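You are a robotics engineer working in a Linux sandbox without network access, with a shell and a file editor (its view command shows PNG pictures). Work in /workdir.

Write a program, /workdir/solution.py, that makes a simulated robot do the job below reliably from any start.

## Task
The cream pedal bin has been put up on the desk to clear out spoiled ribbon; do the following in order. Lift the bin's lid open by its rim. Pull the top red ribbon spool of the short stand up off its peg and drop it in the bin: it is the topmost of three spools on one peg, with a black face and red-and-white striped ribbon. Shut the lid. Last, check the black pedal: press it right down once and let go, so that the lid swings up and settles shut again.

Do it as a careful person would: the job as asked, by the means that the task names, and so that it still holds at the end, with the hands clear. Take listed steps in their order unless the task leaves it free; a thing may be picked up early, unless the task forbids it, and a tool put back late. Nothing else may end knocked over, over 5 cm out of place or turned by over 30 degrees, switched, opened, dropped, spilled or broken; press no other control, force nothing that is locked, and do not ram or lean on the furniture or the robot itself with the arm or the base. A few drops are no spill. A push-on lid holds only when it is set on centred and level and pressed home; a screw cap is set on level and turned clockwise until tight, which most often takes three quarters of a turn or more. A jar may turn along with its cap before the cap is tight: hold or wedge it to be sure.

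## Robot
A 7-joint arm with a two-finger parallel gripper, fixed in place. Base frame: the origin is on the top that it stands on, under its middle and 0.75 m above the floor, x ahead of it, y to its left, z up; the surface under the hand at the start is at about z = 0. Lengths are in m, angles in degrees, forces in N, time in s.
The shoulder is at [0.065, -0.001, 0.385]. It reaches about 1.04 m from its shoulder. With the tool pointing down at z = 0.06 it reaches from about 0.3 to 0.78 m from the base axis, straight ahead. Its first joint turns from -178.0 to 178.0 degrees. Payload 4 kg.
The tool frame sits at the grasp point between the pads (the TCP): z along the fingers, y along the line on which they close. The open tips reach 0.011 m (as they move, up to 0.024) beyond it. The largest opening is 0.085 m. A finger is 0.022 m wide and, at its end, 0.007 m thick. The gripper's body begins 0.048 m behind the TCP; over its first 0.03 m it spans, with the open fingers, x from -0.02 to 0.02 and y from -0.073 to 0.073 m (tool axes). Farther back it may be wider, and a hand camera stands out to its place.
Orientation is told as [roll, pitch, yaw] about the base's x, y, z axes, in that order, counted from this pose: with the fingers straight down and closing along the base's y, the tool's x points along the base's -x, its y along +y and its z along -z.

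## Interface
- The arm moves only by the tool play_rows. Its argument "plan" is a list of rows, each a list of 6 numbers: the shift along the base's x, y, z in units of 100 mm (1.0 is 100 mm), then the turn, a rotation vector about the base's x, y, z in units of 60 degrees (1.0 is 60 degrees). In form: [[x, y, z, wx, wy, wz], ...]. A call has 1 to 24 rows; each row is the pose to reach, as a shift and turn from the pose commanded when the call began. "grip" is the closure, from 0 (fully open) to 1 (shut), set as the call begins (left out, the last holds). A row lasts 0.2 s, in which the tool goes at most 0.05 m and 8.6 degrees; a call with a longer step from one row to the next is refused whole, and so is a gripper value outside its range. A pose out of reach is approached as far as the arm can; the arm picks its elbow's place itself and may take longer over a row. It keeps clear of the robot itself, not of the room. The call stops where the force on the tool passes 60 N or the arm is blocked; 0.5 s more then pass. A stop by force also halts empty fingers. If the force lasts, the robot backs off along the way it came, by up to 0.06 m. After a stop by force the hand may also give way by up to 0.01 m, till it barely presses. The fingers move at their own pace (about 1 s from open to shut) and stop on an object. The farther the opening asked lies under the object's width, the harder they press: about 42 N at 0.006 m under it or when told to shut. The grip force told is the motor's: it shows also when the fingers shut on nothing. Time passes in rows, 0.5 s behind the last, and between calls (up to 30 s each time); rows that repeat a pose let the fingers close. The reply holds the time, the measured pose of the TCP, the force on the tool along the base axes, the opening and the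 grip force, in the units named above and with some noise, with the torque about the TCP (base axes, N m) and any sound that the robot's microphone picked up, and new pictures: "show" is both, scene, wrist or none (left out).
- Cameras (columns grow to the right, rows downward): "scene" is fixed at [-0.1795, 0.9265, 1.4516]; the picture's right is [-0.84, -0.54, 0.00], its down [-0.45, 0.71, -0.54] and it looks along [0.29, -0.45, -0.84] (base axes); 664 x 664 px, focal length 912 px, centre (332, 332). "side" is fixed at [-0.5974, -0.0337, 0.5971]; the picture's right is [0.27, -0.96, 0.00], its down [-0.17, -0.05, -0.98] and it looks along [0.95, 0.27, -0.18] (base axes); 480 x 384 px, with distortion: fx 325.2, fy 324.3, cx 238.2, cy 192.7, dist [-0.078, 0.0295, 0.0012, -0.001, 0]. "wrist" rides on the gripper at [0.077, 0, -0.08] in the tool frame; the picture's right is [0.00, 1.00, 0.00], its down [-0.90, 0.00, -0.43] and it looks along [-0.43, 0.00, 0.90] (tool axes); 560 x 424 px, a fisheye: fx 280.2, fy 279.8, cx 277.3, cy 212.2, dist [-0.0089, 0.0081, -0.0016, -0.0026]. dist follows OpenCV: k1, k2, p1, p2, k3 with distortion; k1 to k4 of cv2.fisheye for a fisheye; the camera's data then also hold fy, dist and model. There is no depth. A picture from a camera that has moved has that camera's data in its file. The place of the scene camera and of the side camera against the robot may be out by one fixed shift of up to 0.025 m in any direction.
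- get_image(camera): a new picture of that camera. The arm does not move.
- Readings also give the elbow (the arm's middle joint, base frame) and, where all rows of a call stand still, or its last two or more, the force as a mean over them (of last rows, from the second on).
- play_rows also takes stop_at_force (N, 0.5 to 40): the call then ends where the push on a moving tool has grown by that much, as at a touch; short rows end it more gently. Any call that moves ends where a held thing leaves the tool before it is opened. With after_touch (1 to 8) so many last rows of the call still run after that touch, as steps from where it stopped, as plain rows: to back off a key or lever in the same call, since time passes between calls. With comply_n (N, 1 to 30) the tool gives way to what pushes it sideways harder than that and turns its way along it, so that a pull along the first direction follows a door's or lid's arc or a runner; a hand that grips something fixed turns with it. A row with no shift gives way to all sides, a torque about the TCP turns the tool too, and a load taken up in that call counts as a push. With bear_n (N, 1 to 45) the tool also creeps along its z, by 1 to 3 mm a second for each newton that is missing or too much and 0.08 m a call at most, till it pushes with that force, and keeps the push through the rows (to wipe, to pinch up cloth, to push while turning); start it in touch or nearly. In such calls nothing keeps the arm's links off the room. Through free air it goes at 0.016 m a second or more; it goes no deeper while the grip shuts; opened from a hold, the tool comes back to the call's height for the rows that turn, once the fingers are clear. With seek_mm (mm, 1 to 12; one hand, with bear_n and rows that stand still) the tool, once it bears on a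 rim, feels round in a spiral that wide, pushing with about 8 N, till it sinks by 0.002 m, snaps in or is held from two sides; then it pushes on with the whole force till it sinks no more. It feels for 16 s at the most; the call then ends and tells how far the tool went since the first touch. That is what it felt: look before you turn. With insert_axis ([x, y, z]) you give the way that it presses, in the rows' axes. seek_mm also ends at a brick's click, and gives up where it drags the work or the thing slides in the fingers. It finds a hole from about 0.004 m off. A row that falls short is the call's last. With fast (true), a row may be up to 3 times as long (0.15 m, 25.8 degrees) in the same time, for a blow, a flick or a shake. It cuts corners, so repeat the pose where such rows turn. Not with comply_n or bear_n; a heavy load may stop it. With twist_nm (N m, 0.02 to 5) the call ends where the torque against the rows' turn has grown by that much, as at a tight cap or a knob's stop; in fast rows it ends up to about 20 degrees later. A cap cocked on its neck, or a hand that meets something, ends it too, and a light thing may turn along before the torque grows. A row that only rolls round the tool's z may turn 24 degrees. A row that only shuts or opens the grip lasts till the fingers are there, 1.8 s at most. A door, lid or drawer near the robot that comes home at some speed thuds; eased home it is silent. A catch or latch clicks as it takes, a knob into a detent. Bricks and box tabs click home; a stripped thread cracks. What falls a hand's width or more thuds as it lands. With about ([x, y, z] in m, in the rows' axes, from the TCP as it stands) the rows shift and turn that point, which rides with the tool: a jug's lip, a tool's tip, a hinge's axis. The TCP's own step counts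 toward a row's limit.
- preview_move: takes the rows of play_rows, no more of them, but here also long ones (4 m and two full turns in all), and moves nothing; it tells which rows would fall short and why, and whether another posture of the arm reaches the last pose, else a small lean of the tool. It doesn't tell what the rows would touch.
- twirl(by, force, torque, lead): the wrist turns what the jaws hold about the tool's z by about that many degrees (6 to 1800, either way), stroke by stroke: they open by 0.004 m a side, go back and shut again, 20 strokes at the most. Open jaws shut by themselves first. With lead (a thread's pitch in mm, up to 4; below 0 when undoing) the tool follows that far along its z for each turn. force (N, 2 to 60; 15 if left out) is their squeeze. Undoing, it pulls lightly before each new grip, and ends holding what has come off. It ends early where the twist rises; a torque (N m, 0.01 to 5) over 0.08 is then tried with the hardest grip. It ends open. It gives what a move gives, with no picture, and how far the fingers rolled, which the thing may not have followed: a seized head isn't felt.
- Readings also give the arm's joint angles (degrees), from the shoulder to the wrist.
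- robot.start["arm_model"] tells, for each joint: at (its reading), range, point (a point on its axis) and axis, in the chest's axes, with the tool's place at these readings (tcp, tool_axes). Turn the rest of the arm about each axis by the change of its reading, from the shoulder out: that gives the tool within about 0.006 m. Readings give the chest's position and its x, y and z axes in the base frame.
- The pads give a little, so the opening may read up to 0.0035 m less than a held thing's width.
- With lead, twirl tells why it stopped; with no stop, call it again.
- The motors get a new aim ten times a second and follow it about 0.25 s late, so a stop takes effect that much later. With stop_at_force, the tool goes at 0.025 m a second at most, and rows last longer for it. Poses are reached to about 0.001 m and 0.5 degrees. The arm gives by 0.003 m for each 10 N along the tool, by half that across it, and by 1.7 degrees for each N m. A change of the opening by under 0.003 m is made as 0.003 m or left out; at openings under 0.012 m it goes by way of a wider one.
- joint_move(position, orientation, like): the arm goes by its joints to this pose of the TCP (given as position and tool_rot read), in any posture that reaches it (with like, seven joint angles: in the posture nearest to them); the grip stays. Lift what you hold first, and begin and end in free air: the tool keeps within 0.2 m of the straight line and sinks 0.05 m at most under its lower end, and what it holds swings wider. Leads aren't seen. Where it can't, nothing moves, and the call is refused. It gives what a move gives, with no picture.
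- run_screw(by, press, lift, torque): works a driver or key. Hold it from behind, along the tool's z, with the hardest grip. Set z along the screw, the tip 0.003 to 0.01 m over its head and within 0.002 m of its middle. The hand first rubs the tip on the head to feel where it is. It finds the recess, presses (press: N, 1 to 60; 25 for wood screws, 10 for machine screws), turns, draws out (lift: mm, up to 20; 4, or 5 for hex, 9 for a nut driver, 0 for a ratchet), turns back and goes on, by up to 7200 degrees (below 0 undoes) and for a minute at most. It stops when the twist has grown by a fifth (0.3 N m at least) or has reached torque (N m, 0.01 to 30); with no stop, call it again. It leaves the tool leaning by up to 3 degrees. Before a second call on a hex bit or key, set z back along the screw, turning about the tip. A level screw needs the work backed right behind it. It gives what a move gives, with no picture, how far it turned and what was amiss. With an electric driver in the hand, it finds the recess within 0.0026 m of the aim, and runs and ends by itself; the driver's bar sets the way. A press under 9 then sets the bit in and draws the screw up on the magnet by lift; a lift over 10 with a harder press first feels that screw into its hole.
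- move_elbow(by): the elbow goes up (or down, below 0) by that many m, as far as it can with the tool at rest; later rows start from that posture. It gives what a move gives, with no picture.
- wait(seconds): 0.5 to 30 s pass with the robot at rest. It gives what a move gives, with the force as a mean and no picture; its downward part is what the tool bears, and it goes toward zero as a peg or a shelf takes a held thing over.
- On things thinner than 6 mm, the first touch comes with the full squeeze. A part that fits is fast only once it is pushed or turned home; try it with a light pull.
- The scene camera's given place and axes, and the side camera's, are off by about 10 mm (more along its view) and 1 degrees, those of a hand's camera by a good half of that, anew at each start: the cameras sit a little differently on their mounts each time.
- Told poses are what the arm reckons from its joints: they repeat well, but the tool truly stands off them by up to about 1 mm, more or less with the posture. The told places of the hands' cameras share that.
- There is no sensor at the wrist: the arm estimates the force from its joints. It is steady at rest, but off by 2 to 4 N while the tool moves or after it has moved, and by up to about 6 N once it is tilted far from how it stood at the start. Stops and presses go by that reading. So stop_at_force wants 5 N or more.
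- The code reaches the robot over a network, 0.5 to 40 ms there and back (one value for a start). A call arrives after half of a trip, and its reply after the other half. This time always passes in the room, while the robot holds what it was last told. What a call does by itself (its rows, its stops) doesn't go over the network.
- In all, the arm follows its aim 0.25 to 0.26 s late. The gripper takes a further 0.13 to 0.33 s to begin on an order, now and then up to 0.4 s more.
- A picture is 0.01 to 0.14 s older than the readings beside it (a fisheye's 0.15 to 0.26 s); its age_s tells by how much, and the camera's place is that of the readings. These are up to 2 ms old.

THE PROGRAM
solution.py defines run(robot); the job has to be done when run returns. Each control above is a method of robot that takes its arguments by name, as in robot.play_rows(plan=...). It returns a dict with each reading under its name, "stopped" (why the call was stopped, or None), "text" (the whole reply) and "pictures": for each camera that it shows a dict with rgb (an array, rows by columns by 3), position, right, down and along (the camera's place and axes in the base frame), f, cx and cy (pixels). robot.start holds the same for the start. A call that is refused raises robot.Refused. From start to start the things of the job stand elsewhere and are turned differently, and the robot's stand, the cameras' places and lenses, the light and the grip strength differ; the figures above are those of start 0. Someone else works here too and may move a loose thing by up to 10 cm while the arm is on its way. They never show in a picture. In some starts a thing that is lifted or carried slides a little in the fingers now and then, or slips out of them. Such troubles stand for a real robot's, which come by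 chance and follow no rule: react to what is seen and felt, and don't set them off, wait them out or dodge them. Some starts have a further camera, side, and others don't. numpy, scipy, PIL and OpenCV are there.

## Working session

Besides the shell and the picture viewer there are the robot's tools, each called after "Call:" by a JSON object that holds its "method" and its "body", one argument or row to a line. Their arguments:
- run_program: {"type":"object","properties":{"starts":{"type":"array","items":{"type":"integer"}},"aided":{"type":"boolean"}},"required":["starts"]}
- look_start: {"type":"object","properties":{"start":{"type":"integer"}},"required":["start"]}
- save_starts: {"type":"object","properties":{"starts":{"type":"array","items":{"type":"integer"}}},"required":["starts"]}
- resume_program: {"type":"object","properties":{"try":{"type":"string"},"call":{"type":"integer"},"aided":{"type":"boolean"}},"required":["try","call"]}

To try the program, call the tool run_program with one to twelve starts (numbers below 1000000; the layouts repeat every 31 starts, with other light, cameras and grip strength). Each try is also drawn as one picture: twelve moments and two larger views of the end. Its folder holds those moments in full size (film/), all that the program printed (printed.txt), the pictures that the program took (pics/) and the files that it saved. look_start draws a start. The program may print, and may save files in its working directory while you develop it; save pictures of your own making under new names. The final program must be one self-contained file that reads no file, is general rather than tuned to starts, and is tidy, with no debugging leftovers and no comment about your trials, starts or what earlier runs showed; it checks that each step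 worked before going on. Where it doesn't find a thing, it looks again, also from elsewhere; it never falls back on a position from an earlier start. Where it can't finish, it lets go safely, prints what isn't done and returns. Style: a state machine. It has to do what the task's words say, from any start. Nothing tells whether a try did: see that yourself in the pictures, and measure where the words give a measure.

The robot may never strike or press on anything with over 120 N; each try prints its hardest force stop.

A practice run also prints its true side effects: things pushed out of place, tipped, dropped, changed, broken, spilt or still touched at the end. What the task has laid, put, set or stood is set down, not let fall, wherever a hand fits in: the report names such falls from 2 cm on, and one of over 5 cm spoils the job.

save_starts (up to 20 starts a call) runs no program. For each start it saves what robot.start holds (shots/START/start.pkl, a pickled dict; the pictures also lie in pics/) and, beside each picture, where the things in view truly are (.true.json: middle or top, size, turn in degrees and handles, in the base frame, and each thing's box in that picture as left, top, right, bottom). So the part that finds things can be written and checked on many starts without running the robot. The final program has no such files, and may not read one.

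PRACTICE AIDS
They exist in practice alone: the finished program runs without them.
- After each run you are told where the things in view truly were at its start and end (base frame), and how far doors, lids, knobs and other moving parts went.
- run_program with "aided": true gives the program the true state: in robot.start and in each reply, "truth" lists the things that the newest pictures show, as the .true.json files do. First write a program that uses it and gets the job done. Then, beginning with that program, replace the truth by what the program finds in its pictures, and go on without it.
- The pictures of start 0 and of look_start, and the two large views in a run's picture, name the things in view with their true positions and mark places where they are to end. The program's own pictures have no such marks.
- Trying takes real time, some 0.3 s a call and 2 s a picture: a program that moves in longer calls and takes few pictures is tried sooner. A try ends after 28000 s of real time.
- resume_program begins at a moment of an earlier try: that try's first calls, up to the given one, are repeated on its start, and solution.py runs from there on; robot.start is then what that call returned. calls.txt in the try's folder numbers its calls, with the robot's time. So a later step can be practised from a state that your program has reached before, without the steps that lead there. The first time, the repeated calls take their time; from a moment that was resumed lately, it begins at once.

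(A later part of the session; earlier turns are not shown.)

```bash
cd /workdir; cat mk.sh; wc -l f/*.py; cat f/a_geom.py f/b_view.py
```

```text
#!/bin/bash
cd /workdir/f; cat a_geom.py b_view.py c_*.py d_arm.py e_ways.py g_drive.py h_job.py y_hook.py z_log.py > ../solution.py; python3 -m py_compile ../solution.py
  157 f/a_geom.py
   77 f/b_view.py
  240 f/c_bin.py
   73 f/c_spool.py
  106 f/c_stereo.py
  286 f/d_arm.py
  185 f/e_ways.py
  102 f/g_drive.py
  349 f/h_job.py
   18 f/x_collect.py
   37 f/y_hook.py
   30 f/z_log.py
 1660 total
"""Open the pedal bin by its rim, bin the top ribbon spool, shut the lid and try the pedal.

Lengths are in metres, forces in newtons and angles in degrees; only joint angles are in radians.
A pose is a 4 x 4 matrix in the base frame. Most helpers take stacks of poses or points as well.
"""

import itertools
from collections import Counter
from contextlib import suppress

import cv2
import numpy as np
from scipy import ndimage
from scipy.optimize import least_squares
from scipy.sparse.csgraph import dijkstra
from scipy.spatial import KDTree
from scipy.spatial.transform import Rotation

# The bin, in its own frame: x towards the pedal, z up from the desk.
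BIN_RADIUS, BIN_HEIGHT = 0.122, 0.345
RING_RADIUS, FOOT_TOP, COLLAR_BOTTOM = 0.124, 0.026, 0.339
LID_RADIUS, LID_BOTTOM, LID_TOP = 0.125, 0.349, 0.385
DOME_WIDTH, DOME_HEIGHT = 0.052, 0.023
HINGE = np.array([-0.126, 0.0, 0.349])
LID_STOP, LID_UP, LID_BY_PEDAL, LID_DOUBT = 94.0, 92.0, 68.0, 7.0
TAB_REACH, TAB_HALF_WIDTH, TAB_Z = 0.1445, 0.0335, 0.354
PEDAL_REACH, PEDAL_HALF_WIDTH, PEDAL_Z = 0.174, 0.0465, 0.043
PEDAL_TRAVEL = 0.03

# The spool and its stand.
SPOOL_RADIUS, SPOOL_THICKNESS = 0.034, 0.025
SPOOL_TOP, PEG_TOP = 0.084, 0.132

# The robot.
MAX_GAP = 0.085
TIP = 0.024
MAST = np.array([-0.06, 0.172, 0.0])

X, Y, Z = np.eye(3)
TOOL_DOWN = np.diag([-1.0, 1.0, -1.0])


class Setback(Exception):
    """A step did not come off."""


class NoWay(Setback):
    """The arm finds no clear way to do a step."""


# ---------------------------------------------------------------- geometry

def unit(v):
    v = np.asarray(v, float)
    return v / np.maximum(np.linalg.norm(v, axis=-1, keepdims=True), 1e-12)


def vector(x, y, z):
    return np.stack(np.broadcast_arrays(x, y, z), axis=-1).astype(float)


def heading(degrees):
    return vector(np.cos(np.radians(degrees)), np.sin(np.radians(degrees)), 0.0)


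def bearing(v):
    return np.degrees(np.arctan2(v[..., 1], v[..., 0]))


def leaning(towards, tilt):
    """The unit vector that leans from upright by tilt towards this bearing."""
    tilt = np.radians(tilt)[..., None]
    return np.sin(tilt) * heading(towards) + np.cos(tilt) * Z


def placed(position, axes=np.eye(3)):
    position = np.asarray(position, float)
    pose = np.zeros(np.broadcast_shapes(position.shape[:-1], axes.shape[:-2]) + (4, 4))
    pose[..., :3, :3], pose[..., :3, 3], pose[..., 3, 3] = axes, position, 1.0
    return pose


def turned(axis, degrees):
    spin = np.radians(degrees)[..., None] * axis
    return placed(np.zeros(3), Rotation.from_rotvec(spin.reshape(-1, 3)).as_matrix().reshape(spin.shape + (3,)))


def frame(position, z_axis, x_towards):
    """The pose whose z lies along z_axis and whose x is nearest to x_towards."""
    z = unit(z_axis)
    y = unit(np.cross(z, x_towards))
    return placed(position, np.stack(np.broadcast_arrays(np.cross(y, z), y, z), axis=-1))


def shifted(pose, offset):
    return placed(offset) @ pose


def carried(pose, points):
    return np.asarray(points) @ pose[:3, :3].T + pose[:3, 3]


def spin_between(a, b):
    """The rotation vector, in degrees about the base's axes, that turns pose a into pose b."""
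    return Rotation.from_matrix(b[..., :3, :3] @ np.swapaxes(a[..., :3, :3], -1, -2)).as_rotvec(degrees=True)


def between(a, b, count):
    """count evenly spaced poses after a, the last of them b."""
    spin, shift = spin_between(a, b), b[..., :3, 3] - a[..., :3, 3]
    return [placed(a[..., :3, 3] + share * shift, (turned(spin, share) @ a)[..., :3, :3])
            for share in np.arange(1, count + 1) / count]


def cylinder_distance(points, radius, low, high):
    out = np.hypot(points[..., 0], points[..., 1]) - radius
    over = np.maximum(points[..., 2] - high, low - points[..., 2])
    return np.hypot(np.maximum(out, 0), np.maximum(over, 0)) + np.minimum(np.maximum(out, over), 0)


def box_distance(points, low, high):
    out = np.maximum(np.asarray(low) - points, points - np.asarray(high))
    return np.linalg.norm(np.maximum(out, 0), axis=-1) + np.minimum(out.max(-1), 0)


class Bin:
    """Where the bin stands and which way its pedal points."""

    def __init__(self, x, y, front):
        self.centre = np.array([x, y, 0.0])
        self.front = front
        self.pose = shifted(turned(Z, front), self.centre)

    def lid_pose(self, angle):
        """Carries points of the shut lid, given in the bin's frame, to the lid at this angle."""
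        return self.pose @ shifted(turned(-Y, angle), HINGE) @ placed(-HINGE)

    def body_distance(self, points):
        """Distance to the open-topped body."""
        p = points - self.centre
        wall = np.abs(np.hypot(p[..., 0], p[..., 1]) - (RING_RADIUS - 0.006)) - 0.006
        wall = np.where(p[..., 2] > BIN_HEIGHT, np.hypot(np.maximum(wall, 0), p[..., 2] - BIN_HEIGHT), wall)
        return np.minimum(wall, cylinder_distance(p, RING_RADIUS, 0.0, 0.06))

    def pedal_distance(self, points):
        return box_distance(carried(np.linalg.inv(self.pose), points), [0, -PEDAL_HALF_WIDTH, 0],
                            [PEDAL_REACH, PEDAL_HALF_WIDTH, PEDAL_Z])

    def lid_distance(self, points, angle, tab=True):
        p = carried(np.linalg.inv(self.lid_pose(angle)), points)
        gap = np.minimum(cylinder_distance(p, LID_RADIUS, BIN_HEIGHT, LID_TOP - 0.02),
                         cylinder_distance(p, LID_RADIUS - 0.02, BIN_HEIGHT, LID_TOP))
        if tab:
            gap = np.minimum(gap, box_distance(p, [0.1, -TAB_HALF_WIDTH, TAB_Z - 0.003],
                                               [TAB_REACH, TAB_HALF_WIDTH, TAB_Z + 0.003]))
        return gap


# ---------------------------------------------------------------- pictures

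# How far a camera may sit off its told place (m) and axes (radians), along its right, down and view.
WRIST_DOUBT = np.array([0.006] * 3 + [0.01] * 3)
SCENE_DOUBT = np.array([0.015] * 3 + [0.018] * 3)


class View:
    """One picture with its camera. fix, shared by all views of that camera, corrects how it sits on its mount."""

    def __init__(self, picture, fix, in_the_way):
        """in_the_way: rows of centre and radius for the parts of the robot that may hide things."""
        self.fix = fix
        axes = np.column_stack([picture["right"], picture["down"], picture["along"]])
        self.told = placed(picture["position"], Rotation.from_matrix(axes).as_matrix())
        self.focal = np.array([picture["f"], picture.get("fy", picture["f"])])
        self.middle = np.array([picture["cx"], picture["cy"]])
        self.fisheye = picture.get("model") == "fisheye"
        self.lens = np.array([1.0, *picture.get("dist", [])])
        # The square root evens out the contrast between lit and shaded parts.
        self.image = cv2.GaussianBlur(np.sqrt(picture["rgb"].astype(np.float32) / 255), (0, 0), 0.7)
        self.soft = cv2.GaussianBlur(self.image, (0, 0), 1.5)
        slope = np.linalg.norm(np.gradient(self.soft, axis=(0, 1)), axis=(0, -1))
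        self.paleness = self.soft.min(-1) / max(float(np.percentile(self.soft.min(-1), 90)), 0.01)
        self.plain = ((1.2 - slope / 0.03).clip(0, 1) * (4 * self.paleness - 2.2).clip(0, 1)).astype(np.float32)
        rays = self.own_rays(np.moveaxis(np.mgrid[:slope.shape[0], :slope.shape[1]][::-1], 0, -1))
        usable = ndimage.binary_erosion(rays[..., 2] > np.cos(np.radians(57)), iterations=3)
        for way, radius in zip(carried(np.linalg.inv(self.pose), in_the_way[:, :3]), in_the_way[:, 3]):
            usable &= rays @ unit(way) < np.cos((radius + 0.008) / np.linalg.norm(way))
        self.usable = usable.astype(np.float32)

    @property
    def pose(self):
        return self.told @ placed(self.fix[:3], Rotation.from_rotvec(self.fix[3:]).as_matrix())

    @property
    def eye(self):
        return self.pose[:3, 3]

    def stretch(self, angle):
        return np.polynomial.polynomial.polyval(angle ** 2, self.lens)

    def own_rays(self, pixels):
        """The rays through these pixels, in the camera's frame."""
        flat = (pixels - self.middle) / self.focal
        if not self.fisheye:
            return unit(vector(flat[..., 0], flat[..., 1], 1.0))
        angle = radius = np.linalg.norm(flat, axis=-1, keepdims=True)
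        for _ in range(4):
            angle = radius / self.stretch(angle)
        return np.concatenate([unit(flat) * np.sin(angle), np.cos(angle)], axis=-1)

    def project(self, points):
        p = carried(np.linalg.inv(self.pose), points)
        if not self.fisheye:
            return p[..., :2] / np.maximum(p[..., 2:], 1e-3) * self.focal + self.middle
        off_axis = np.maximum(np.hypot(p[..., :1], p[..., 1:2]), 1e-9)
        angle = np.arctan2(off_axis, p[..., 2:])
        return p[..., :2] * (angle * self.stretch(np.minimum(angle, 1.3)) / off_axis) * self.focal + self.middle

    def read(self, pixels, image=None):
        """The image's values at these pixels; zero outside it."""
        image = self.image if image is None else image
        flat = pixels.reshape(-1, 2).clip(-9, 9999).astype(np.float32)
        rows = np.resize(flat, (len(flat) // 1000 + 1, 1000, 2))
        values = cv2.remap(image, rows, None, cv2.INTER_LINEAR).reshape((-1,) + image.shape[2:])
        return values[:len(flat)].reshape(pixels.shape[:-1] + image.shape[2:])

    def sees(self, pixels):
        return self.read(pixels, self.usable) > 0.99



def tamed(misfits, scale):
    """Lessens the pull of misfits far beyond scale."""
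    return scale * np.arcsinh(misfits / scale)
```

```bash
cd /workdir; cat f/c_bin.py
```

```text
# ---------------------------------------------------------------- seeing the bin

AROUND = heading(np.arange(0, 360, 6.0))
MOUTH = np.vstack([radius * AROUND[::3] + BIN_HEIGHT * Z for radius in (0.035, 0.07, 0.1)])
SKIN = np.vstack([radius * AROUND[::3] + z * Z for radius, z in ((0.07, 0.12), (0.07, 0.22), (0.05, 0.37), (0.1, 0.36))])


def edge(pose, points, along, out, lighter):
    """Rows of: a point on an edge, the edge's direction, the way across it, and 1 if it gets lighter that way."""
    along, out = (np.broadcast_to(v, points.shape) @ pose[:3, :3].T for v in (along, out))
    return np.column_stack([carried(pose, points), along, out, np.broadcast_to(lighter, len(points))])


def plate_edge(pose, eye, corner, root, low, high):
    """The outline of a dark plate that juts from the bin, from its root at the side to its outer corner and on."""
    corner, root = np.array([*corner, 0.0]), np.array([*root, 0.0])
    share = np.linspace(0.1, 0.7, 6)[:, None]
    points = np.vstack([root + share * (corner - root), corner * (X + share * Y)])
    along = np.repeat([unit(corner - root), -Y], len(share), axis=0)
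    out = np.cross(Z, along)
    points, along, out = (np.vstack([v, v * [1, -1, 1]]) for v in (points, along, out))
    eye = carried(np.linalg.inv(pose), eye)
    facing = np.sum((eye - points) * out, axis=1) > 0
    points[:, 2] = np.where(facing == (eye[2] > high), low, high)
    return edge(pose, points, along, out, 1)


def lid_edge(bin_, angle, eye):
    """The lid's outline."""
    pose = bin_.lid_pose(angle)
    eye = carried(np.linalg.inv(pose), eye)
    t = np.linspace(0, 1.4, 12)
    radius = np.r_[LID_RADIUS, LID_RADIUS - DOME_WIDTH * (1 - np.cos(t))]
    height = np.r_[LID_BOTTOM, TAB_Z + DOME_HEIGHT * np.sin(t)]
    outermost = np.arctan2(radius - (AROUND @ eye)[:, None], np.abs(eye[2] - height)).argmax(1)
    points = radius[outermost, None] * AROUND + height[outermost, None] * Z
    over_ring = (outermost == 0) & (angle < 3)
    out = np.where((outermost == 0)[:, None], AROUND - Z, AROUND + Z) if eye[2] > BIN_HEIGHT else AROUND
    return edge(pose, points, np.cross(Z, AROUND), -out, over_ring)[4:-3]


def body_edges(bin_, angle, eye):
    """The body's dark rings and its outline."""
    rings = [edge(bin_.pose, radius * AROUND + z * Z, np.cross(Z, AROUND), out * Z, 1)[4:-3]
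             for radius, z, out in ((RING_RADIUS, 0.0, -1), (BIN_RADIUS, FOOT_TOP, 1),
                                    (RING_RADIUS, COLLAR_BOTTOM, -1))]
    eye = carried(np.linalg.inv(bin_.pose), eye)
    spread = np.degrees(np.arccos(min(1.0, BIN_RADIUS / np.hypot(*eye[:2]))))
    sides = [edge(bin_.pose, BIN_RADIUS * out + vector(0, 0, np.linspace(0.04, 0.32, 14)), Z, out, 0)
             for out in heading(bearing(eye) + np.array([-spread, spread]))]
    return np.vstack(rings + sides)


def tab_edge(bin_, angle, eye):
    return plate_edge(bin_.lid_pose(angle), eye, (TAB_REACH, TAB_HALF_WIDTH), (LID_RADIUS, TAB_HALF_WIDTH + 0.004),
                      TAB_Z - 0.002, TAB_Z + 0.0016)


def pedal_edge(bin_, angle, eye):
    return plate_edge(bin_.pose, eye, (PEDAL_REACH, PEDAL_HALF_WIDTH), (0.135, PEDAL_HALF_WIDTH),
                      PEDAL_Z - 0.0065, PEDAL_Z)


ALL_PARTS = (body_edges, lid_edge, tab_edge, pedal_edge)


def edges_of(parts, bin_, angle, eye):
    return np.vstack([part(bin_, angle, eye) for part in parts])


def behind_lid(bin_, angle, eye, points):
    to_lid = np.linalg.inv(bin_.lid_pose(angle))
    points, eye = carried(to_lid, points), carried(to_lid, eye)
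    hidden = False
    for z, radius in ((TAB_Z - 0.002, LID_RADIUS - 0.002), (TAB_Z + 0.8 * DOME_HEIGHT, LID_RADIUS - 0.5 * DOME_WIDTH)):
        share = (z - points[:, 2:]) / (eye[2] - points[:, 2:])
        crossing = points + share * (eye - points)
        hidden |= (0 < share[:, 0]) & (share[:, 0] < 1) & (np.hypot(*crossing[:, :2].T) < radius)
    return hidden


def in_sight(bin_, angle, view, edges):
    """Tells which edge points are in the picture and not hidden by the bin itself."""
    points = edges[:, :3]
    sight = points + np.geomspace(0.005, 0.4, 24)[:, None, None] * unit(view.eye - points)
    behind_body = (cylinder_distance(sight - bin_.centre, BIN_RADIUS - 0.001, 0.0, BIN_HEIGHT - 0.003) < 0).any(0)
    return ~behind_body & ~behind_lid(bin_, angle, view.eye, points) & view.sees(view.project(points))


def edge_normals(view, edges):
    """The pixels of these edge points, and the way across the edge in the picture."""
    pixels, along, out = view.project(edges[:, :3] + 0.001 * np.stack([0 * edges[:, :3], edges[:, 3:6], edges[:, 6:9]]))
    normals = unit(along - pixels)[:, ::-1] * [1, -1]
    return pixels, normals * np.sign(np.sum(normals * (out - pixels), axis=1, keepdims=True))


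def contrast(view, pixels, normals, lighter, reach, image=None):
    """How strongly the picture changes across edges at these pixels, in the expected sense where there is one."""
    change = view.read(pixels + reach * normals, image) - view.read(pixels - reach * normals, image)
    return np.where(lighter > 0, change.mean(-1), np.linalg.norm(change, axis=-1) / 2) * view.sees(pixels)


def edge_score(view, edges, shifts=np.zeros(3)):
    """The sum of the edges' contrast, each counted up to 1, for the edges moved by each of the shifts."""
    _, normals = edge_normals(view, edges)
    pixels = view.project(edges[:, :3] + shifts[..., None, :])
    return (contrast(view, pixels, normals, edges[:, 9], 2.5, view.soft) / 0.1).clip(-1, 1).sum(-1)


def seen_edges(parts, bin_, angle, view):
    edges = edges_of(parts, bin_, angle, view.eye)
    return edges[in_sight(bin_, angle, view, edges)]


def likeness(view, centres, lid_open):
    """From 0 to 1, how much the picture looks like bins at these places: smooth and pale, or dark in the open mouth."""
    pixels = view.project((MOUTH if lid_open else SKIN) + centres[..., None, :])
    seen = view.sees(pixels)
    looks = (3.5 - 5 * view.read(pixels, view.paleness)).clip(0, 1) if lid_open else view.read(pixels, view.plain)
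    return (np.sum(looks * seen, axis=-1) / (seen.sum(-1) + 5)) ** (1.5 if lid_open else 3)


def round_parts(lid_open):
    """The parts that look the same whichever way the bin is turned."""
    return [body_edges] if lid_open else [body_edges, lid_edge]


def likely_places(views, lid_open, around, reach):
    """Places near around where a bin fits the pictures, the best first."""
    tile = np.arange(-8, 9) * 0.006
    shifts = vector(*np.meshgrid(tile, tile), 0.0).reshape(-1, 3)
    tiles = np.arange(-round(reach / 0.1), round(reach / 0.1) + 1) * 0.1
    found = []
    for middle in around + vector(*np.meshgrid(tiles, tiles), 0.0).reshape(-1, 3):
        if 0.3 < np.linalg.norm(middle) < 1.0:
            edges = [seen_edges(round_parts(lid_open), Bin(*middle[:2], 0.0), 0.0, view) for view in views]
            score = sum(edge_score(view, each, shifts) * likeness(view, middle + shifts, lid_open)
                        for view, each in zip(views, edges)) / (sum(map(len, edges)) + 40)
            found.append((score.max(), middle + shifts[score.argmax()]))
    return [place for _, place in sorted(found, key=lambda each: -each[0])]


def likely_front(views, angle, centre):
    """The bin at this place, turned so that its tab and pedal best fit the pictures."""
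    parts = [tab_edge, pedal_edge] + ([] if angle < 3 else [lid_edge])
    bins = [Bin(*centre[:2], front) for front in np.arange(0, 360, 3.0)]
    scores = [sum(edge_score(view, seen_edges(parts, bin_, angle, view)) for view in views) for bin_ in bins]
    return bins[int(np.argmax(scores))]


def likely_lid_angle(views, bin_):
    """The angle at which the lid, its tab and the dark mouth under it best fit the pictures."""
    angles = np.arange(0, LID_STOP + 4, 1.0)
    mouth = bin_.centre + MOUTH
    scores = np.zeros(len(angles))
    for view in views:
        pixels = view.project(mouth)
        dark = (4.5 - 7 * view.read(pixels, view.paleness)).clip(-1, 1) * view.sees(pixels)
        scores += [edge_score(view, seen_edges([lid_edge, tab_edge], bin_, angle, view))
                   + 0.5 * dark[~behind_lid(bin_, angle, view.eye, mouth)].sum() for angle in angles]
    best = angles[np.argmax(scores)]
    return 0.0 if best < LID_DOUBT else min(best, LID_STOP)


def nearest_edges(view, edges, window, image=None):
    """For each edge point: the pixel of the edge found within window, the way across it, and its weight."""
    pixels, normals = edge_normals(view, edges)
    offsets = np.arange(-window, window + 0.1, 0.5)
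    strength = contrast(view, pixels + offsets[:, None, None] * normals, normals, edges[:, 9], 1.0, image)
    peak = (strength * (1 - 0.5 * (offsets[:, None] / window) ** 2)).argmax(0)
    inside = (peak > 0) & (peak < len(offsets) - 1)
    before, at, after = strength[peak.clip(1, len(offsets) - 2) + np.arange(-1, 2)[:, None], np.arange(len(edges))]
    offset = offsets[peak] + (0.25 * (after - before) / np.maximum(2 * at - before - after, 1e-4)).clip(-0.5, 0.5)
    return pixels + offset[:, None] * normals, normals, inside * (at / 0.08 - 0.1).clip(0, 1)


def share_found(views, bin_, angle, parts=ALL_PARTS, window=2):
    """The share of the edges in sight that the pictures show where they should be."""
    weights = np.concatenate([nearest_edges(view, seen_edges(parts, bin_, angle, view), window)[2] for view in views])
    return np.sum(weights > 0.2) / (len(weights) + 10)


def fit_bin(views, bin_, angle, parts=ALL_PARTS, windows=(12, 6, 3, 2), play=0.05, fix_doubt=(), pairs=()):
    """Fits the bin, moved by about play at most, to the edges in the pictures.

    With fix_doubt the fix of the views' camera is fitted too, also to the common features of pairs of its views.
    """
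    fix = views[0].fix[:len(fix_doubt)]
    doubt = np.r_[play, play, 400 * play, fix_doubt]
    expected = np.r_[bin_.centre[:2], bin_.front, 0 * fix]

    def misfit(trial):
        fix[:] = trial[3:]
        moved, errors = Bin(*trial[:3]), [ray_misses(pairs)]
        for view, (seen, pixels, normals, weights) in zip(views, found):
            off = view.project(edges_of(parts, moved, angle, view.eye)[seen, :3]) - pixels
            errors.append(weights * np.sum(off * normals, axis=1))
        return np.r_[tamed(np.concatenate(errors), window / 6), (trial - expected) / doubt]

    for window in windows:
        found = []
        for view in views:
            edges = edges_of(parts, bin_, angle, view.eye)
            seen = in_sight(bin_, angle, view, edges)
            found.append((seen, *nearest_edges(view, edges[seen], window)))
        numbers = least_squares(misfit, np.r_[bin_.centre[:2], bin_.front, fix], max_nfev=8, x_scale=doubt).x
        bin_, fix[:] = Bin(*numbers[:3]), numbers[3:]
    return bin_


def locate_bin(views, lid_open, around, reach, fix_doubt=()):
    """The bin, and whether its lid is open, if the views show it near around. Tries the expected lid first."""
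    fix = views[0].fix
    before = fix.copy()
    for is_open in (lid_open, not lid_open):
        for place in likely_places(views, is_open, around, reach)[:6]:
            bin_ = fit_bin(views, Bin(*place[:2], 0.0), 0.0, round_parts(is_open), fix_doubt=fix_doubt)
            found = share_found(views, bin_, 0.0, round_parts(is_open)) > 0.55
            if found:
                bin_ = likely_front(views, LID_UP if is_open else 0.0, bin_.centre)
            fix[:] = before
            if found:
                return bin_, is_open
    return None, lid_open


def calibrate_on_bin(views, bin_, angle):
    """Sets the fix of the fixed camera from the first of its views that shows the bin well; tells if one did."""
    fix = views[0].fix
    before = fix.copy()
    for view in views:
        fix[:] = 0
        told = likely_places([view], angle > 0, bin_.centre, 0.1)[0]
        fix[:3] = (bin_.centre - told) @ view.told[:3, :3]
        fit_bin([view], bin_, angle, play=1e-5, fix_doubt=SCENE_DOUBT)
        if share_found([view], bin_, angle) > 0.6:
            return True
    fix[:] = before
    return False
```

```bash
cd /workdir; cat f/h_job.py
```

```text
# ---------------------------------------------------------------- the job

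class Job:
    """The state machine. Each state does one step, checks it, and returns the next state."""

    TRIES, SURVEYS = 5, 3

    def __init__(self, robot):
        self.room = Room(Arm(robot.start))
        self.driver = Driver(robot, self.room)
        self.planner = Planner(self.room)
        self.cameras = ["wrist"]
        self.views, self.pairs, self.surveys = [self.driver.view("wrist", robot.start)], [], 0
        self.clutter, self.company = np.zeros((0, 3)), 100
        self.face = self.peg = self.grip_tilt = None
        self.spool_binned = self.lost_by_bin = self.pedal_pressed = False

    def run(self):
        state, setbacks = self.survey, Counter()
        while state is not None:
            print(state.__name__.replace("_", " "))
            try:
                state = state()
            except (Setback, self.driver.robot.Refused) as setback:
                print(f"  setback: {setback}")
                setbacks[state] += 1
                state = self.recover if setbacks[state] < self.TRIES else self.give_up

    def next_step(self):
        """The state that goes on with the job from where it stands."""
        if self.spool_binned:
            if self.room.lid_angle > 0:
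                return self.shut_lid
            return self.stand_clear if self.pedal_pressed else self.press_pedal
        if self.face is None:
            return self.find_spool
        if self.room.lid_angle < LID_UP - LID_DOUBT:
            return self.set_spool_down if self.room.laden else self.open_lid
        return self.drop_spool if self.room.laden else self.pick_spool

    # ---- what the states share

    def reach(self, *ways):
        """Swings to the start of the best of these ways. Gives that way and its choice."""
        way, choice, route = self.planner.choose(ways, self.driver.posture)
        if not self.room.laden and abs(self.driver.gap - way.gap) > 0.004:
            self.driver.open_to(way.gap)
        self.driver.swing(route)
        return way, choice

    def reach_through_clutter(self, *ways):
        """As reach. If there is no way, more of the clutter's thinly seen points are taken for strays next time."""
        try:
            return self.reach(*ways)
        except NoWay:
            self.company *= 2
            self.room.set_clutter(without_strays(self.clutter, self.company))
            raise

    def look(self, sights):
        """The hand's views from each (eye, target, roll) that it can reach."""
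        views = []
        for eye, target, roll in sights:
            with suppress(NoWay):
                self.reach(LookWay(self.room, eye, target, roll))
                self.driver.wait()
                views.append(self.driver.view("wrist"))
        if not views:
            raise Setback("the arm finds no place to look from")
        return views

    def glimpse_bin(self, views, fix_doubt=()):
        """Places the bin roughly, if these views show it anywhere. A known bin is not taken to have spun round."""
        room = self.room
        bin_, is_open = locate_bin(views, room.lid_angle > 0, np.zeros(3), 1.0, fix_doubt)
        if bin_ is not None:
            spun = room.field is not None and heading(bin_.front) @ heading(room.bin.front) < 0.7
            room.set_bin(Bin(*bin_.centre[:2], room.bin.front) if spun else bin_, LID_UP if is_open else 0.0)
        return bin_ is not None

    def check_bin(self):
        """Makes sure that the bin and its lid stand as expected, and follows a slight shift."""
        before, expected = self.room.bin, self.room.lid_angle
        self.driver.wait()
        views = [self.driver.view(camera) for camera in self.cameras]
        bin_ = fit_bin(views, before, expected, windows=(5, 3, 2), play=0.002)
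        angle = likely_lid_angle(views, bin_)
        shift = np.abs(bin_.pose - before.pose)[:2] @ [PEDAL_REACH, 0, 0, 1]
        note('check', shift.round(4), angle, share_found(views, bin_, angle), [round(share_found([v], bin_, angle), 2) for v in views], bin_.centre.round(4), round(bin_.front, 1))
        if np.linalg.norm(shift) > 0.008 or share_found(views, bin_, angle) < 0.45:
            raise Setback("the bin is not where it was")
        self.room.set_bin(bin_, angle)
        if abs(angle - expected) > LID_DOUBT:
            raise Setback(f"the lid stands at {angle:.0f} degrees")

    def move_lid(self, opening):
        """Takes the lid by the tab on its rim and eases it open or shut."""
        driver, room = self.driver, self.room
        way, choice = self.reach_through_clutter(*[kind(room, opening, side)
                                                   for kind in (LidByFaces, LidByEdges) for side in (1, -1)])
        note(type(way).__name__, way.side, choice.round(), self.planner.worst)
        self.check_bin()
        arc = [way.held(angle, *choice) for angle in np.linspace(room.lid_angle, way.widest if opening else 4.0, 24)]
        driver.advance([way.way_out(arc[0])[0], arc[0]])
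        driver.trail = []
        driver.open_to(way.closed_gap(*choice))
        stopped = driver.follow(arc[1:], stop_at_force=20)
        note('arc', driver.reading['ft_force'], driver.gap, stopped)
        if not opening and not stopped:
            driver.follow([way.held(-0.5, *choice)], step=0.001, stop_at_force=5)
            note('home', driver.reading['ft_force'], driver.reading['stopped'])
        driver.open_to(way.gap)
        driver.follow(way.way_out(driver.pose), step=0.015)
        room.lid_angle = LID_UP if opening else 0.0
        self.check_bin()

    def glimpse_spool(self):
        """The spool's face in the views so far: at the top of its stack or, once it has been handled, off the peg."""
        face = locate_spool(self.views, vector(0.1, 0.0, SPOOL_TOP), 0.75, 0.01)
        if face is not None or self.peg is None:
            return face
        for height in np.arange(SPOOL_THICKNESS, 0.23, 0.015):
            face = locate_spool(self.views, vector(0.1, 0.0, height), 0.75, 0.01)
            if face is not None and np.linalg.norm((face - self.peg)[:2]) > SPOOL_RADIUS:
                return face
        return None

    def forget_spool(self):
        self.face, self.views, self.surveys = None, [], 0

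    def check_spool(self):
        """Makes sure that the spool is still where it was seen, and refines its place."""
        self.driver.wait()
        face = locate_spool([self.driver.view("wrist")], self.face, 0.07, 0.0005)
        if face is None or np.linalg.norm(face - self.face) > 0.012:
            self.forget_spool()
            raise Setback("the spool is not where it was")
        self.face = face

    def holds_spool(self):
        """Feels for the spool with the fingers. If it has left them, opens them and reckons where it fell."""
        driver, room = self.driver, self.room
        driver.open_to(0.0)
        room.laden = SPOOL_THICKNESS - 0.006 < driver.gap < 2 * SPOOL_RADIUS + 0.005
        note('hold', driver.gap)
        if not room.laden:
            driver.open_to(MAX_GAP)
            off_middle = np.linalg.norm((driver.pose[:3, 3] - room.bin.centre)[:2])
            self.spool_binned, self.lost_by_bin = off_middle < BIN_RADIUS / 2, off_middle < 1.5 * BIN_RADIUS
            self.forget_spool()
        return room.laden

    def map_clutter(self):
        """Adds what the latest views show to the clutter, but for the bin, the spool and its peg."""
        room = self.room
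        points = np.vstack([self.clutter, surface_points(self.views[-16:])])
        own = np.minimum.reduce([cylinder_distance(points - room.bin.centre, LID_RADIUS, 0.0, LID_TOP) - 0.025,
                                 room.bin.lid_distance(points, room.lid_angle) - 0.025,
                                 room.bin.pedal_distance(points) - 0.02,
                                 cylinder_distance(points - self.face, SPOOL_RADIUS, -SPOOL_TOP, 0.0) - 0.015,
                                 cylinder_distance(points - self.face, 0.005, 0.0, PEG_TOP - SPOOL_TOP) - 0.015])
        self.clutter = points[own > 0]; keep('cloud', self.clutter)
        room.set_clutter(without_strays(self.clutter, self.company))

    # ---- the states

    def survey(self):
        """Looks over the desk from an arc of places, rolling the hand so that its camera can be calibrated."""
        seen = self.glimpse_bin([self.driver.view("scene")], SCENE_DOUBT)
        last = max(bearing(self.room.bin.centre) - 25, 10) if seen and not self.surveys else 120
        bearings = np.linspace(-65 - 25 * min(self.surveys, 2), last, 9 if last > 90 else 6)
        rolls = np.sign(self.driver.posture[6]) * np.linspace(2.6, -0.9, len(bearings))
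        self.surveys += 1
        self.views = self.views[-10:] + self.look(
            [(0.37 * heading(way) + 0.6 * Z, (0.5 + 0.12 * (k % 2)) * heading(way) + 0.12 * Z, roll)
             for k, (way, roll) in enumerate(zip(bearings, rolls))])
        self.pairs = common_features(self.views)
        calibrate(self.driver.fixes["wrist"], self.pairs)
        return self.find_bin

    def find_bin(self):
        """Finds the bin, then measures it from three sides and calibrates both cameras on it."""
        room, driver = self.room, self.driver
        scene = driver.view("scene")
        if not self.glimpse_bin([scene], () if "scene" in self.cameras else SCENE_DOUBT) and room.bin is None:
            if not self.glimpse_bin(self.views[-9:]):
                raise Setback("the bin is nowhere to be seen")
        note('rough', room.bin.centre.round(3), room.bin.front, room.lid_angle)
        height = 0.68 if room.lid_angle else 0.6
        sights = [(carried(room.bin.pose, 0.27 * heading(way) + height * Z), carried(room.bin.pose, [0.1, 0, 0.25]), None)
                  for way in (-50, 0, 50)]
        views = self.look(sorted(sights, key=lambda sight: np.linalg.norm(sight[0] - driver.pose[:3, 3])))
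        if self.face is None and self.views:
            self.views += views
            self.pairs = common_features(self.views)
        bin_, _ = locate_bin(views, room.lid_angle > 0, room.bin.centre, 0.1)
        if bin_ is None:
            self.glimpse_bin(self.views[-9:] + views)
            raise Setback("the bin is not where it seemed to be")
        angle = likely_lid_angle(views, bin_)
        bin_ = fit_bin(views, bin_, angle, windows=(8, 4, 2, 2), fix_doubt=WRIST_DOUBT, pairs=self.pairs)
        note('bin', bin_.centre.round(4), round(bin_.front, 1), angle, [round(share_found([v], bin_, angle), 2) for v in views], share_found(views, bin_, angle, [tab_edge, pedal_edge]), (views[0].fix * 1000).round(1))
        if min(share_found([view], bin_, angle) for view in views) < 0.35:
            raise Setback("the views of the bin do not agree")
        room.set_bin(bin_, angle)
        if calibrate_on_bin([driver.view("scene"), scene], bin_, angle):
            self.cameras = ["scene", "wrist"]
        note('scene', (scene.fix * 1000).round(), share_found([scene], bin_, angle), len(self.cameras))
        return self.next_step()

    def find_spool(self):
        """Finds the spool, looks at it from several sides, and maps the clutter from all these views."""
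        rough = self.glimpse_spool() if self.views else None
        if rough is None:
            if self.surveys < self.SURVEYS:
                return self.survey
            if not self.lost_by_bin:
                print("  the spool is nowhere to be seen")
                return self.give_up
            print("  the spool slipped out at the bin's mouth and is not on the desk: it is taken to be in the bin")
            self.spool_binned = True
            return self.next_step()
        self.room.airspace["spool"] = (rough, 0.17, 0.44)
        views = self.look([(rough * [1, 1, 0] + out * heading(bearing(-rough) + way) + height * Z, rough + 0.1 * Z, None)
                           for way, out, height in ((-55, 0.2, 0.56), (-20, 0.26, 0.6), (15, 0.19, 0.57), (50, 0.24, 0.58))])
        self.views += views
        self.face = locate_spool(views, rough, 0.16, 0.01)
        if self.face is None:
            self.forget_spool()
            raise Setback("the spool is not where it seemed to be")
        self.map_clutter()
        return self.next_step()

    def open_lid(self):
        self.move_lid(opening=True)
        return self.next_step()

    def pick_spool(self):
        """Takes the spool across its rim and lifts it straight up. At the peg the hand leans, to keep off its top."""
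        driver = self.driver
        tilts = (33 if self.face[2] == SPOOL_TOP else 0, 48)
        way, choice = self.reach_through_clutter(SpoolWay(self.room, self.face, tilts))
        self.grip_tilt = choice[1]
        note('spool', choice.round(2), self.planner.worst)
        for leg in (slice(1, 5), slice(5, 7)):
            driver.advance(way.poses(*choice)[leg])
            self.check_spool()
            way.face = self.face
        driver.advance(way.poses(*choice)[6:])
        if self.peg is None:
            self.peg = self.face
        driver.open_to(0.0)
        note('gap', driver.gap)
        if abs(driver.gap - 2 * SPOOL_RADIUS) > 0.006:
            driver.open_to(MAX_GAP)
            raise Setback("the fingers did not close on the spool")
        stopped = driver.back_out(stop_at_force=20)
        note('gap', driver.gap, stopped)
        if stopped and driver.pose[2, 3] < PEG_TOP:
            driver.open_to(MAX_GAP)
            raise Setback("the spool did not come up: " + stopped)
        if not self.holds_spool() or stopped:
            raise Setback("the spool did not come away with the hand")
        return self.next_step()

    def drop_spool(self):
        driver = self.driver
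        way, choice = self.reach_through_clutter(DropWay(self.room))
        note('drop', choice.round(2), self.planner.worst, driver.gap)
        self.check_bin()
        driver.advance(way.poses(*choice)[1:])
        driver.open_to(MAX_GAP)
        driver.wait()
        if self.holds_spool():
            raise Setback("the spool has stayed in the fingers")
        driver.back_out()
        return self.next_step()

    def shut_lid(self):
        self.move_lid(opening=False)
        return self.next_step()

    def press_pedal(self):
        """Presses in small steps till the force rises at the pedal's stop, then lets it up gently."""
        driver = self.driver
        way, choice = self.reach_through_clutter(PedalWay(self.room))
        note('pedal', choice.round(2), self.planner.worst)
        self.check_bin()
        driver.advance(way.poses(*choice)[1:6])
        self.check_bin()
        touch = way.poses(*choice)[6]
        driver.advance([shifted(touch, 0.008 * Z)])
        driver.wait()
        unloaded = driver.lift
        driver.advance([shifted(touch, -0.02 * Z)], force=28)
        pushes = []
        while len(pushes) < 16 and (not pushes or pushes[-1] < min(min(pushes) + 11, 28)):
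            driver.follow([shifted(driver.pose, -0.002 * Z)])
            driver.wait()
            pushes.append(driver.lift - unloaded)
        depth = touch[2, 3] - driver.pose[2, 3]
        swung = likely_lid_angle([driver.view("scene")], self.room.bin)
        note(np.round(pushes), 'depth', depth, 'swung', swung, driver.reading['ft_force'])
        self.pedal_pressed = abs(swung - LID_BY_PEDAL) < LID_DOUBT or abs(depth - PEDAL_TRAVEL) < 0.006 and pushes[0] > 5
        driver.follow([shifted(touch, 0.008 * Z)], step=0.002)
        driver.back_out()
        if not self.pedal_pressed:
            raise Setback("the pedal did not go right down")
        return self.next_step()

    def stand_clear(self):
        """Takes the hand well away, and sees that the lid has settled shut."""
        centre = self.room.bin.centre
        self.reach(LookWay(self.room, 0.4 * heading(bearing(centre) - 35) + 0.62 * Z, centre + 0.3 * Z))
        self.check_bin()
        print("The job is done.")

    def set_spool_down(self):
        """Frees the hand: lays the spool on the most open part of the desk in front of the robot."""
        driver, room = self.driver, self.room
        spots = np.vstack([out * heading(np.arange(-60, 61, 5.0)) for out in (0.33, 0.37, 0.41, 0.45)]) + 0.1 * Z
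        free = np.minimum(room.clutter_distance(spots), room.bin.body_distance(spots) - 0.05)
        face = vector(*spots[free.argmax(), :2], SPOOL_THICKNESS + 0.003)
        way, choice = self.reach(SpoolWay(room, face, (self.grip_tilt, self.grip_tilt)))
        driver.advance(way.poses(*choice)[1:7])
        with suppress(Setback):
            driver.advance(way.poses(*choice)[7:], force=6)
        driver.open_to(MAX_GAP)
        room.laden, self.face = False, face
        driver.back_out()
        return self.next_step()

    def recover(self):
        """Goes back to free air, and measures the bin anew before going on."""
        if self.room.laden:
            self.holds_spool()
        self.driver.back_out()
        return self.survey if self.room.bin is None else self.find_bin

    def give_up(self):
        with suppress(Setback, self.driver.robot.Refused):
            self.recover()
            if self.room.laden:
                self.set_spool_down()
        steps = {"the spool is not in the bin": self.spool_binned, "the lid is not shut": self.room.lid_angle == 0,
                 "the pedal has not been tried": self.pedal_pressed, "the hand still holds the spool": not self.room.laden}
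        undone = [step for step, done in steps.items() if not done]
        print("Not done: " + "; ".join(undone or ["the last look at the lid"]) + ".")
```

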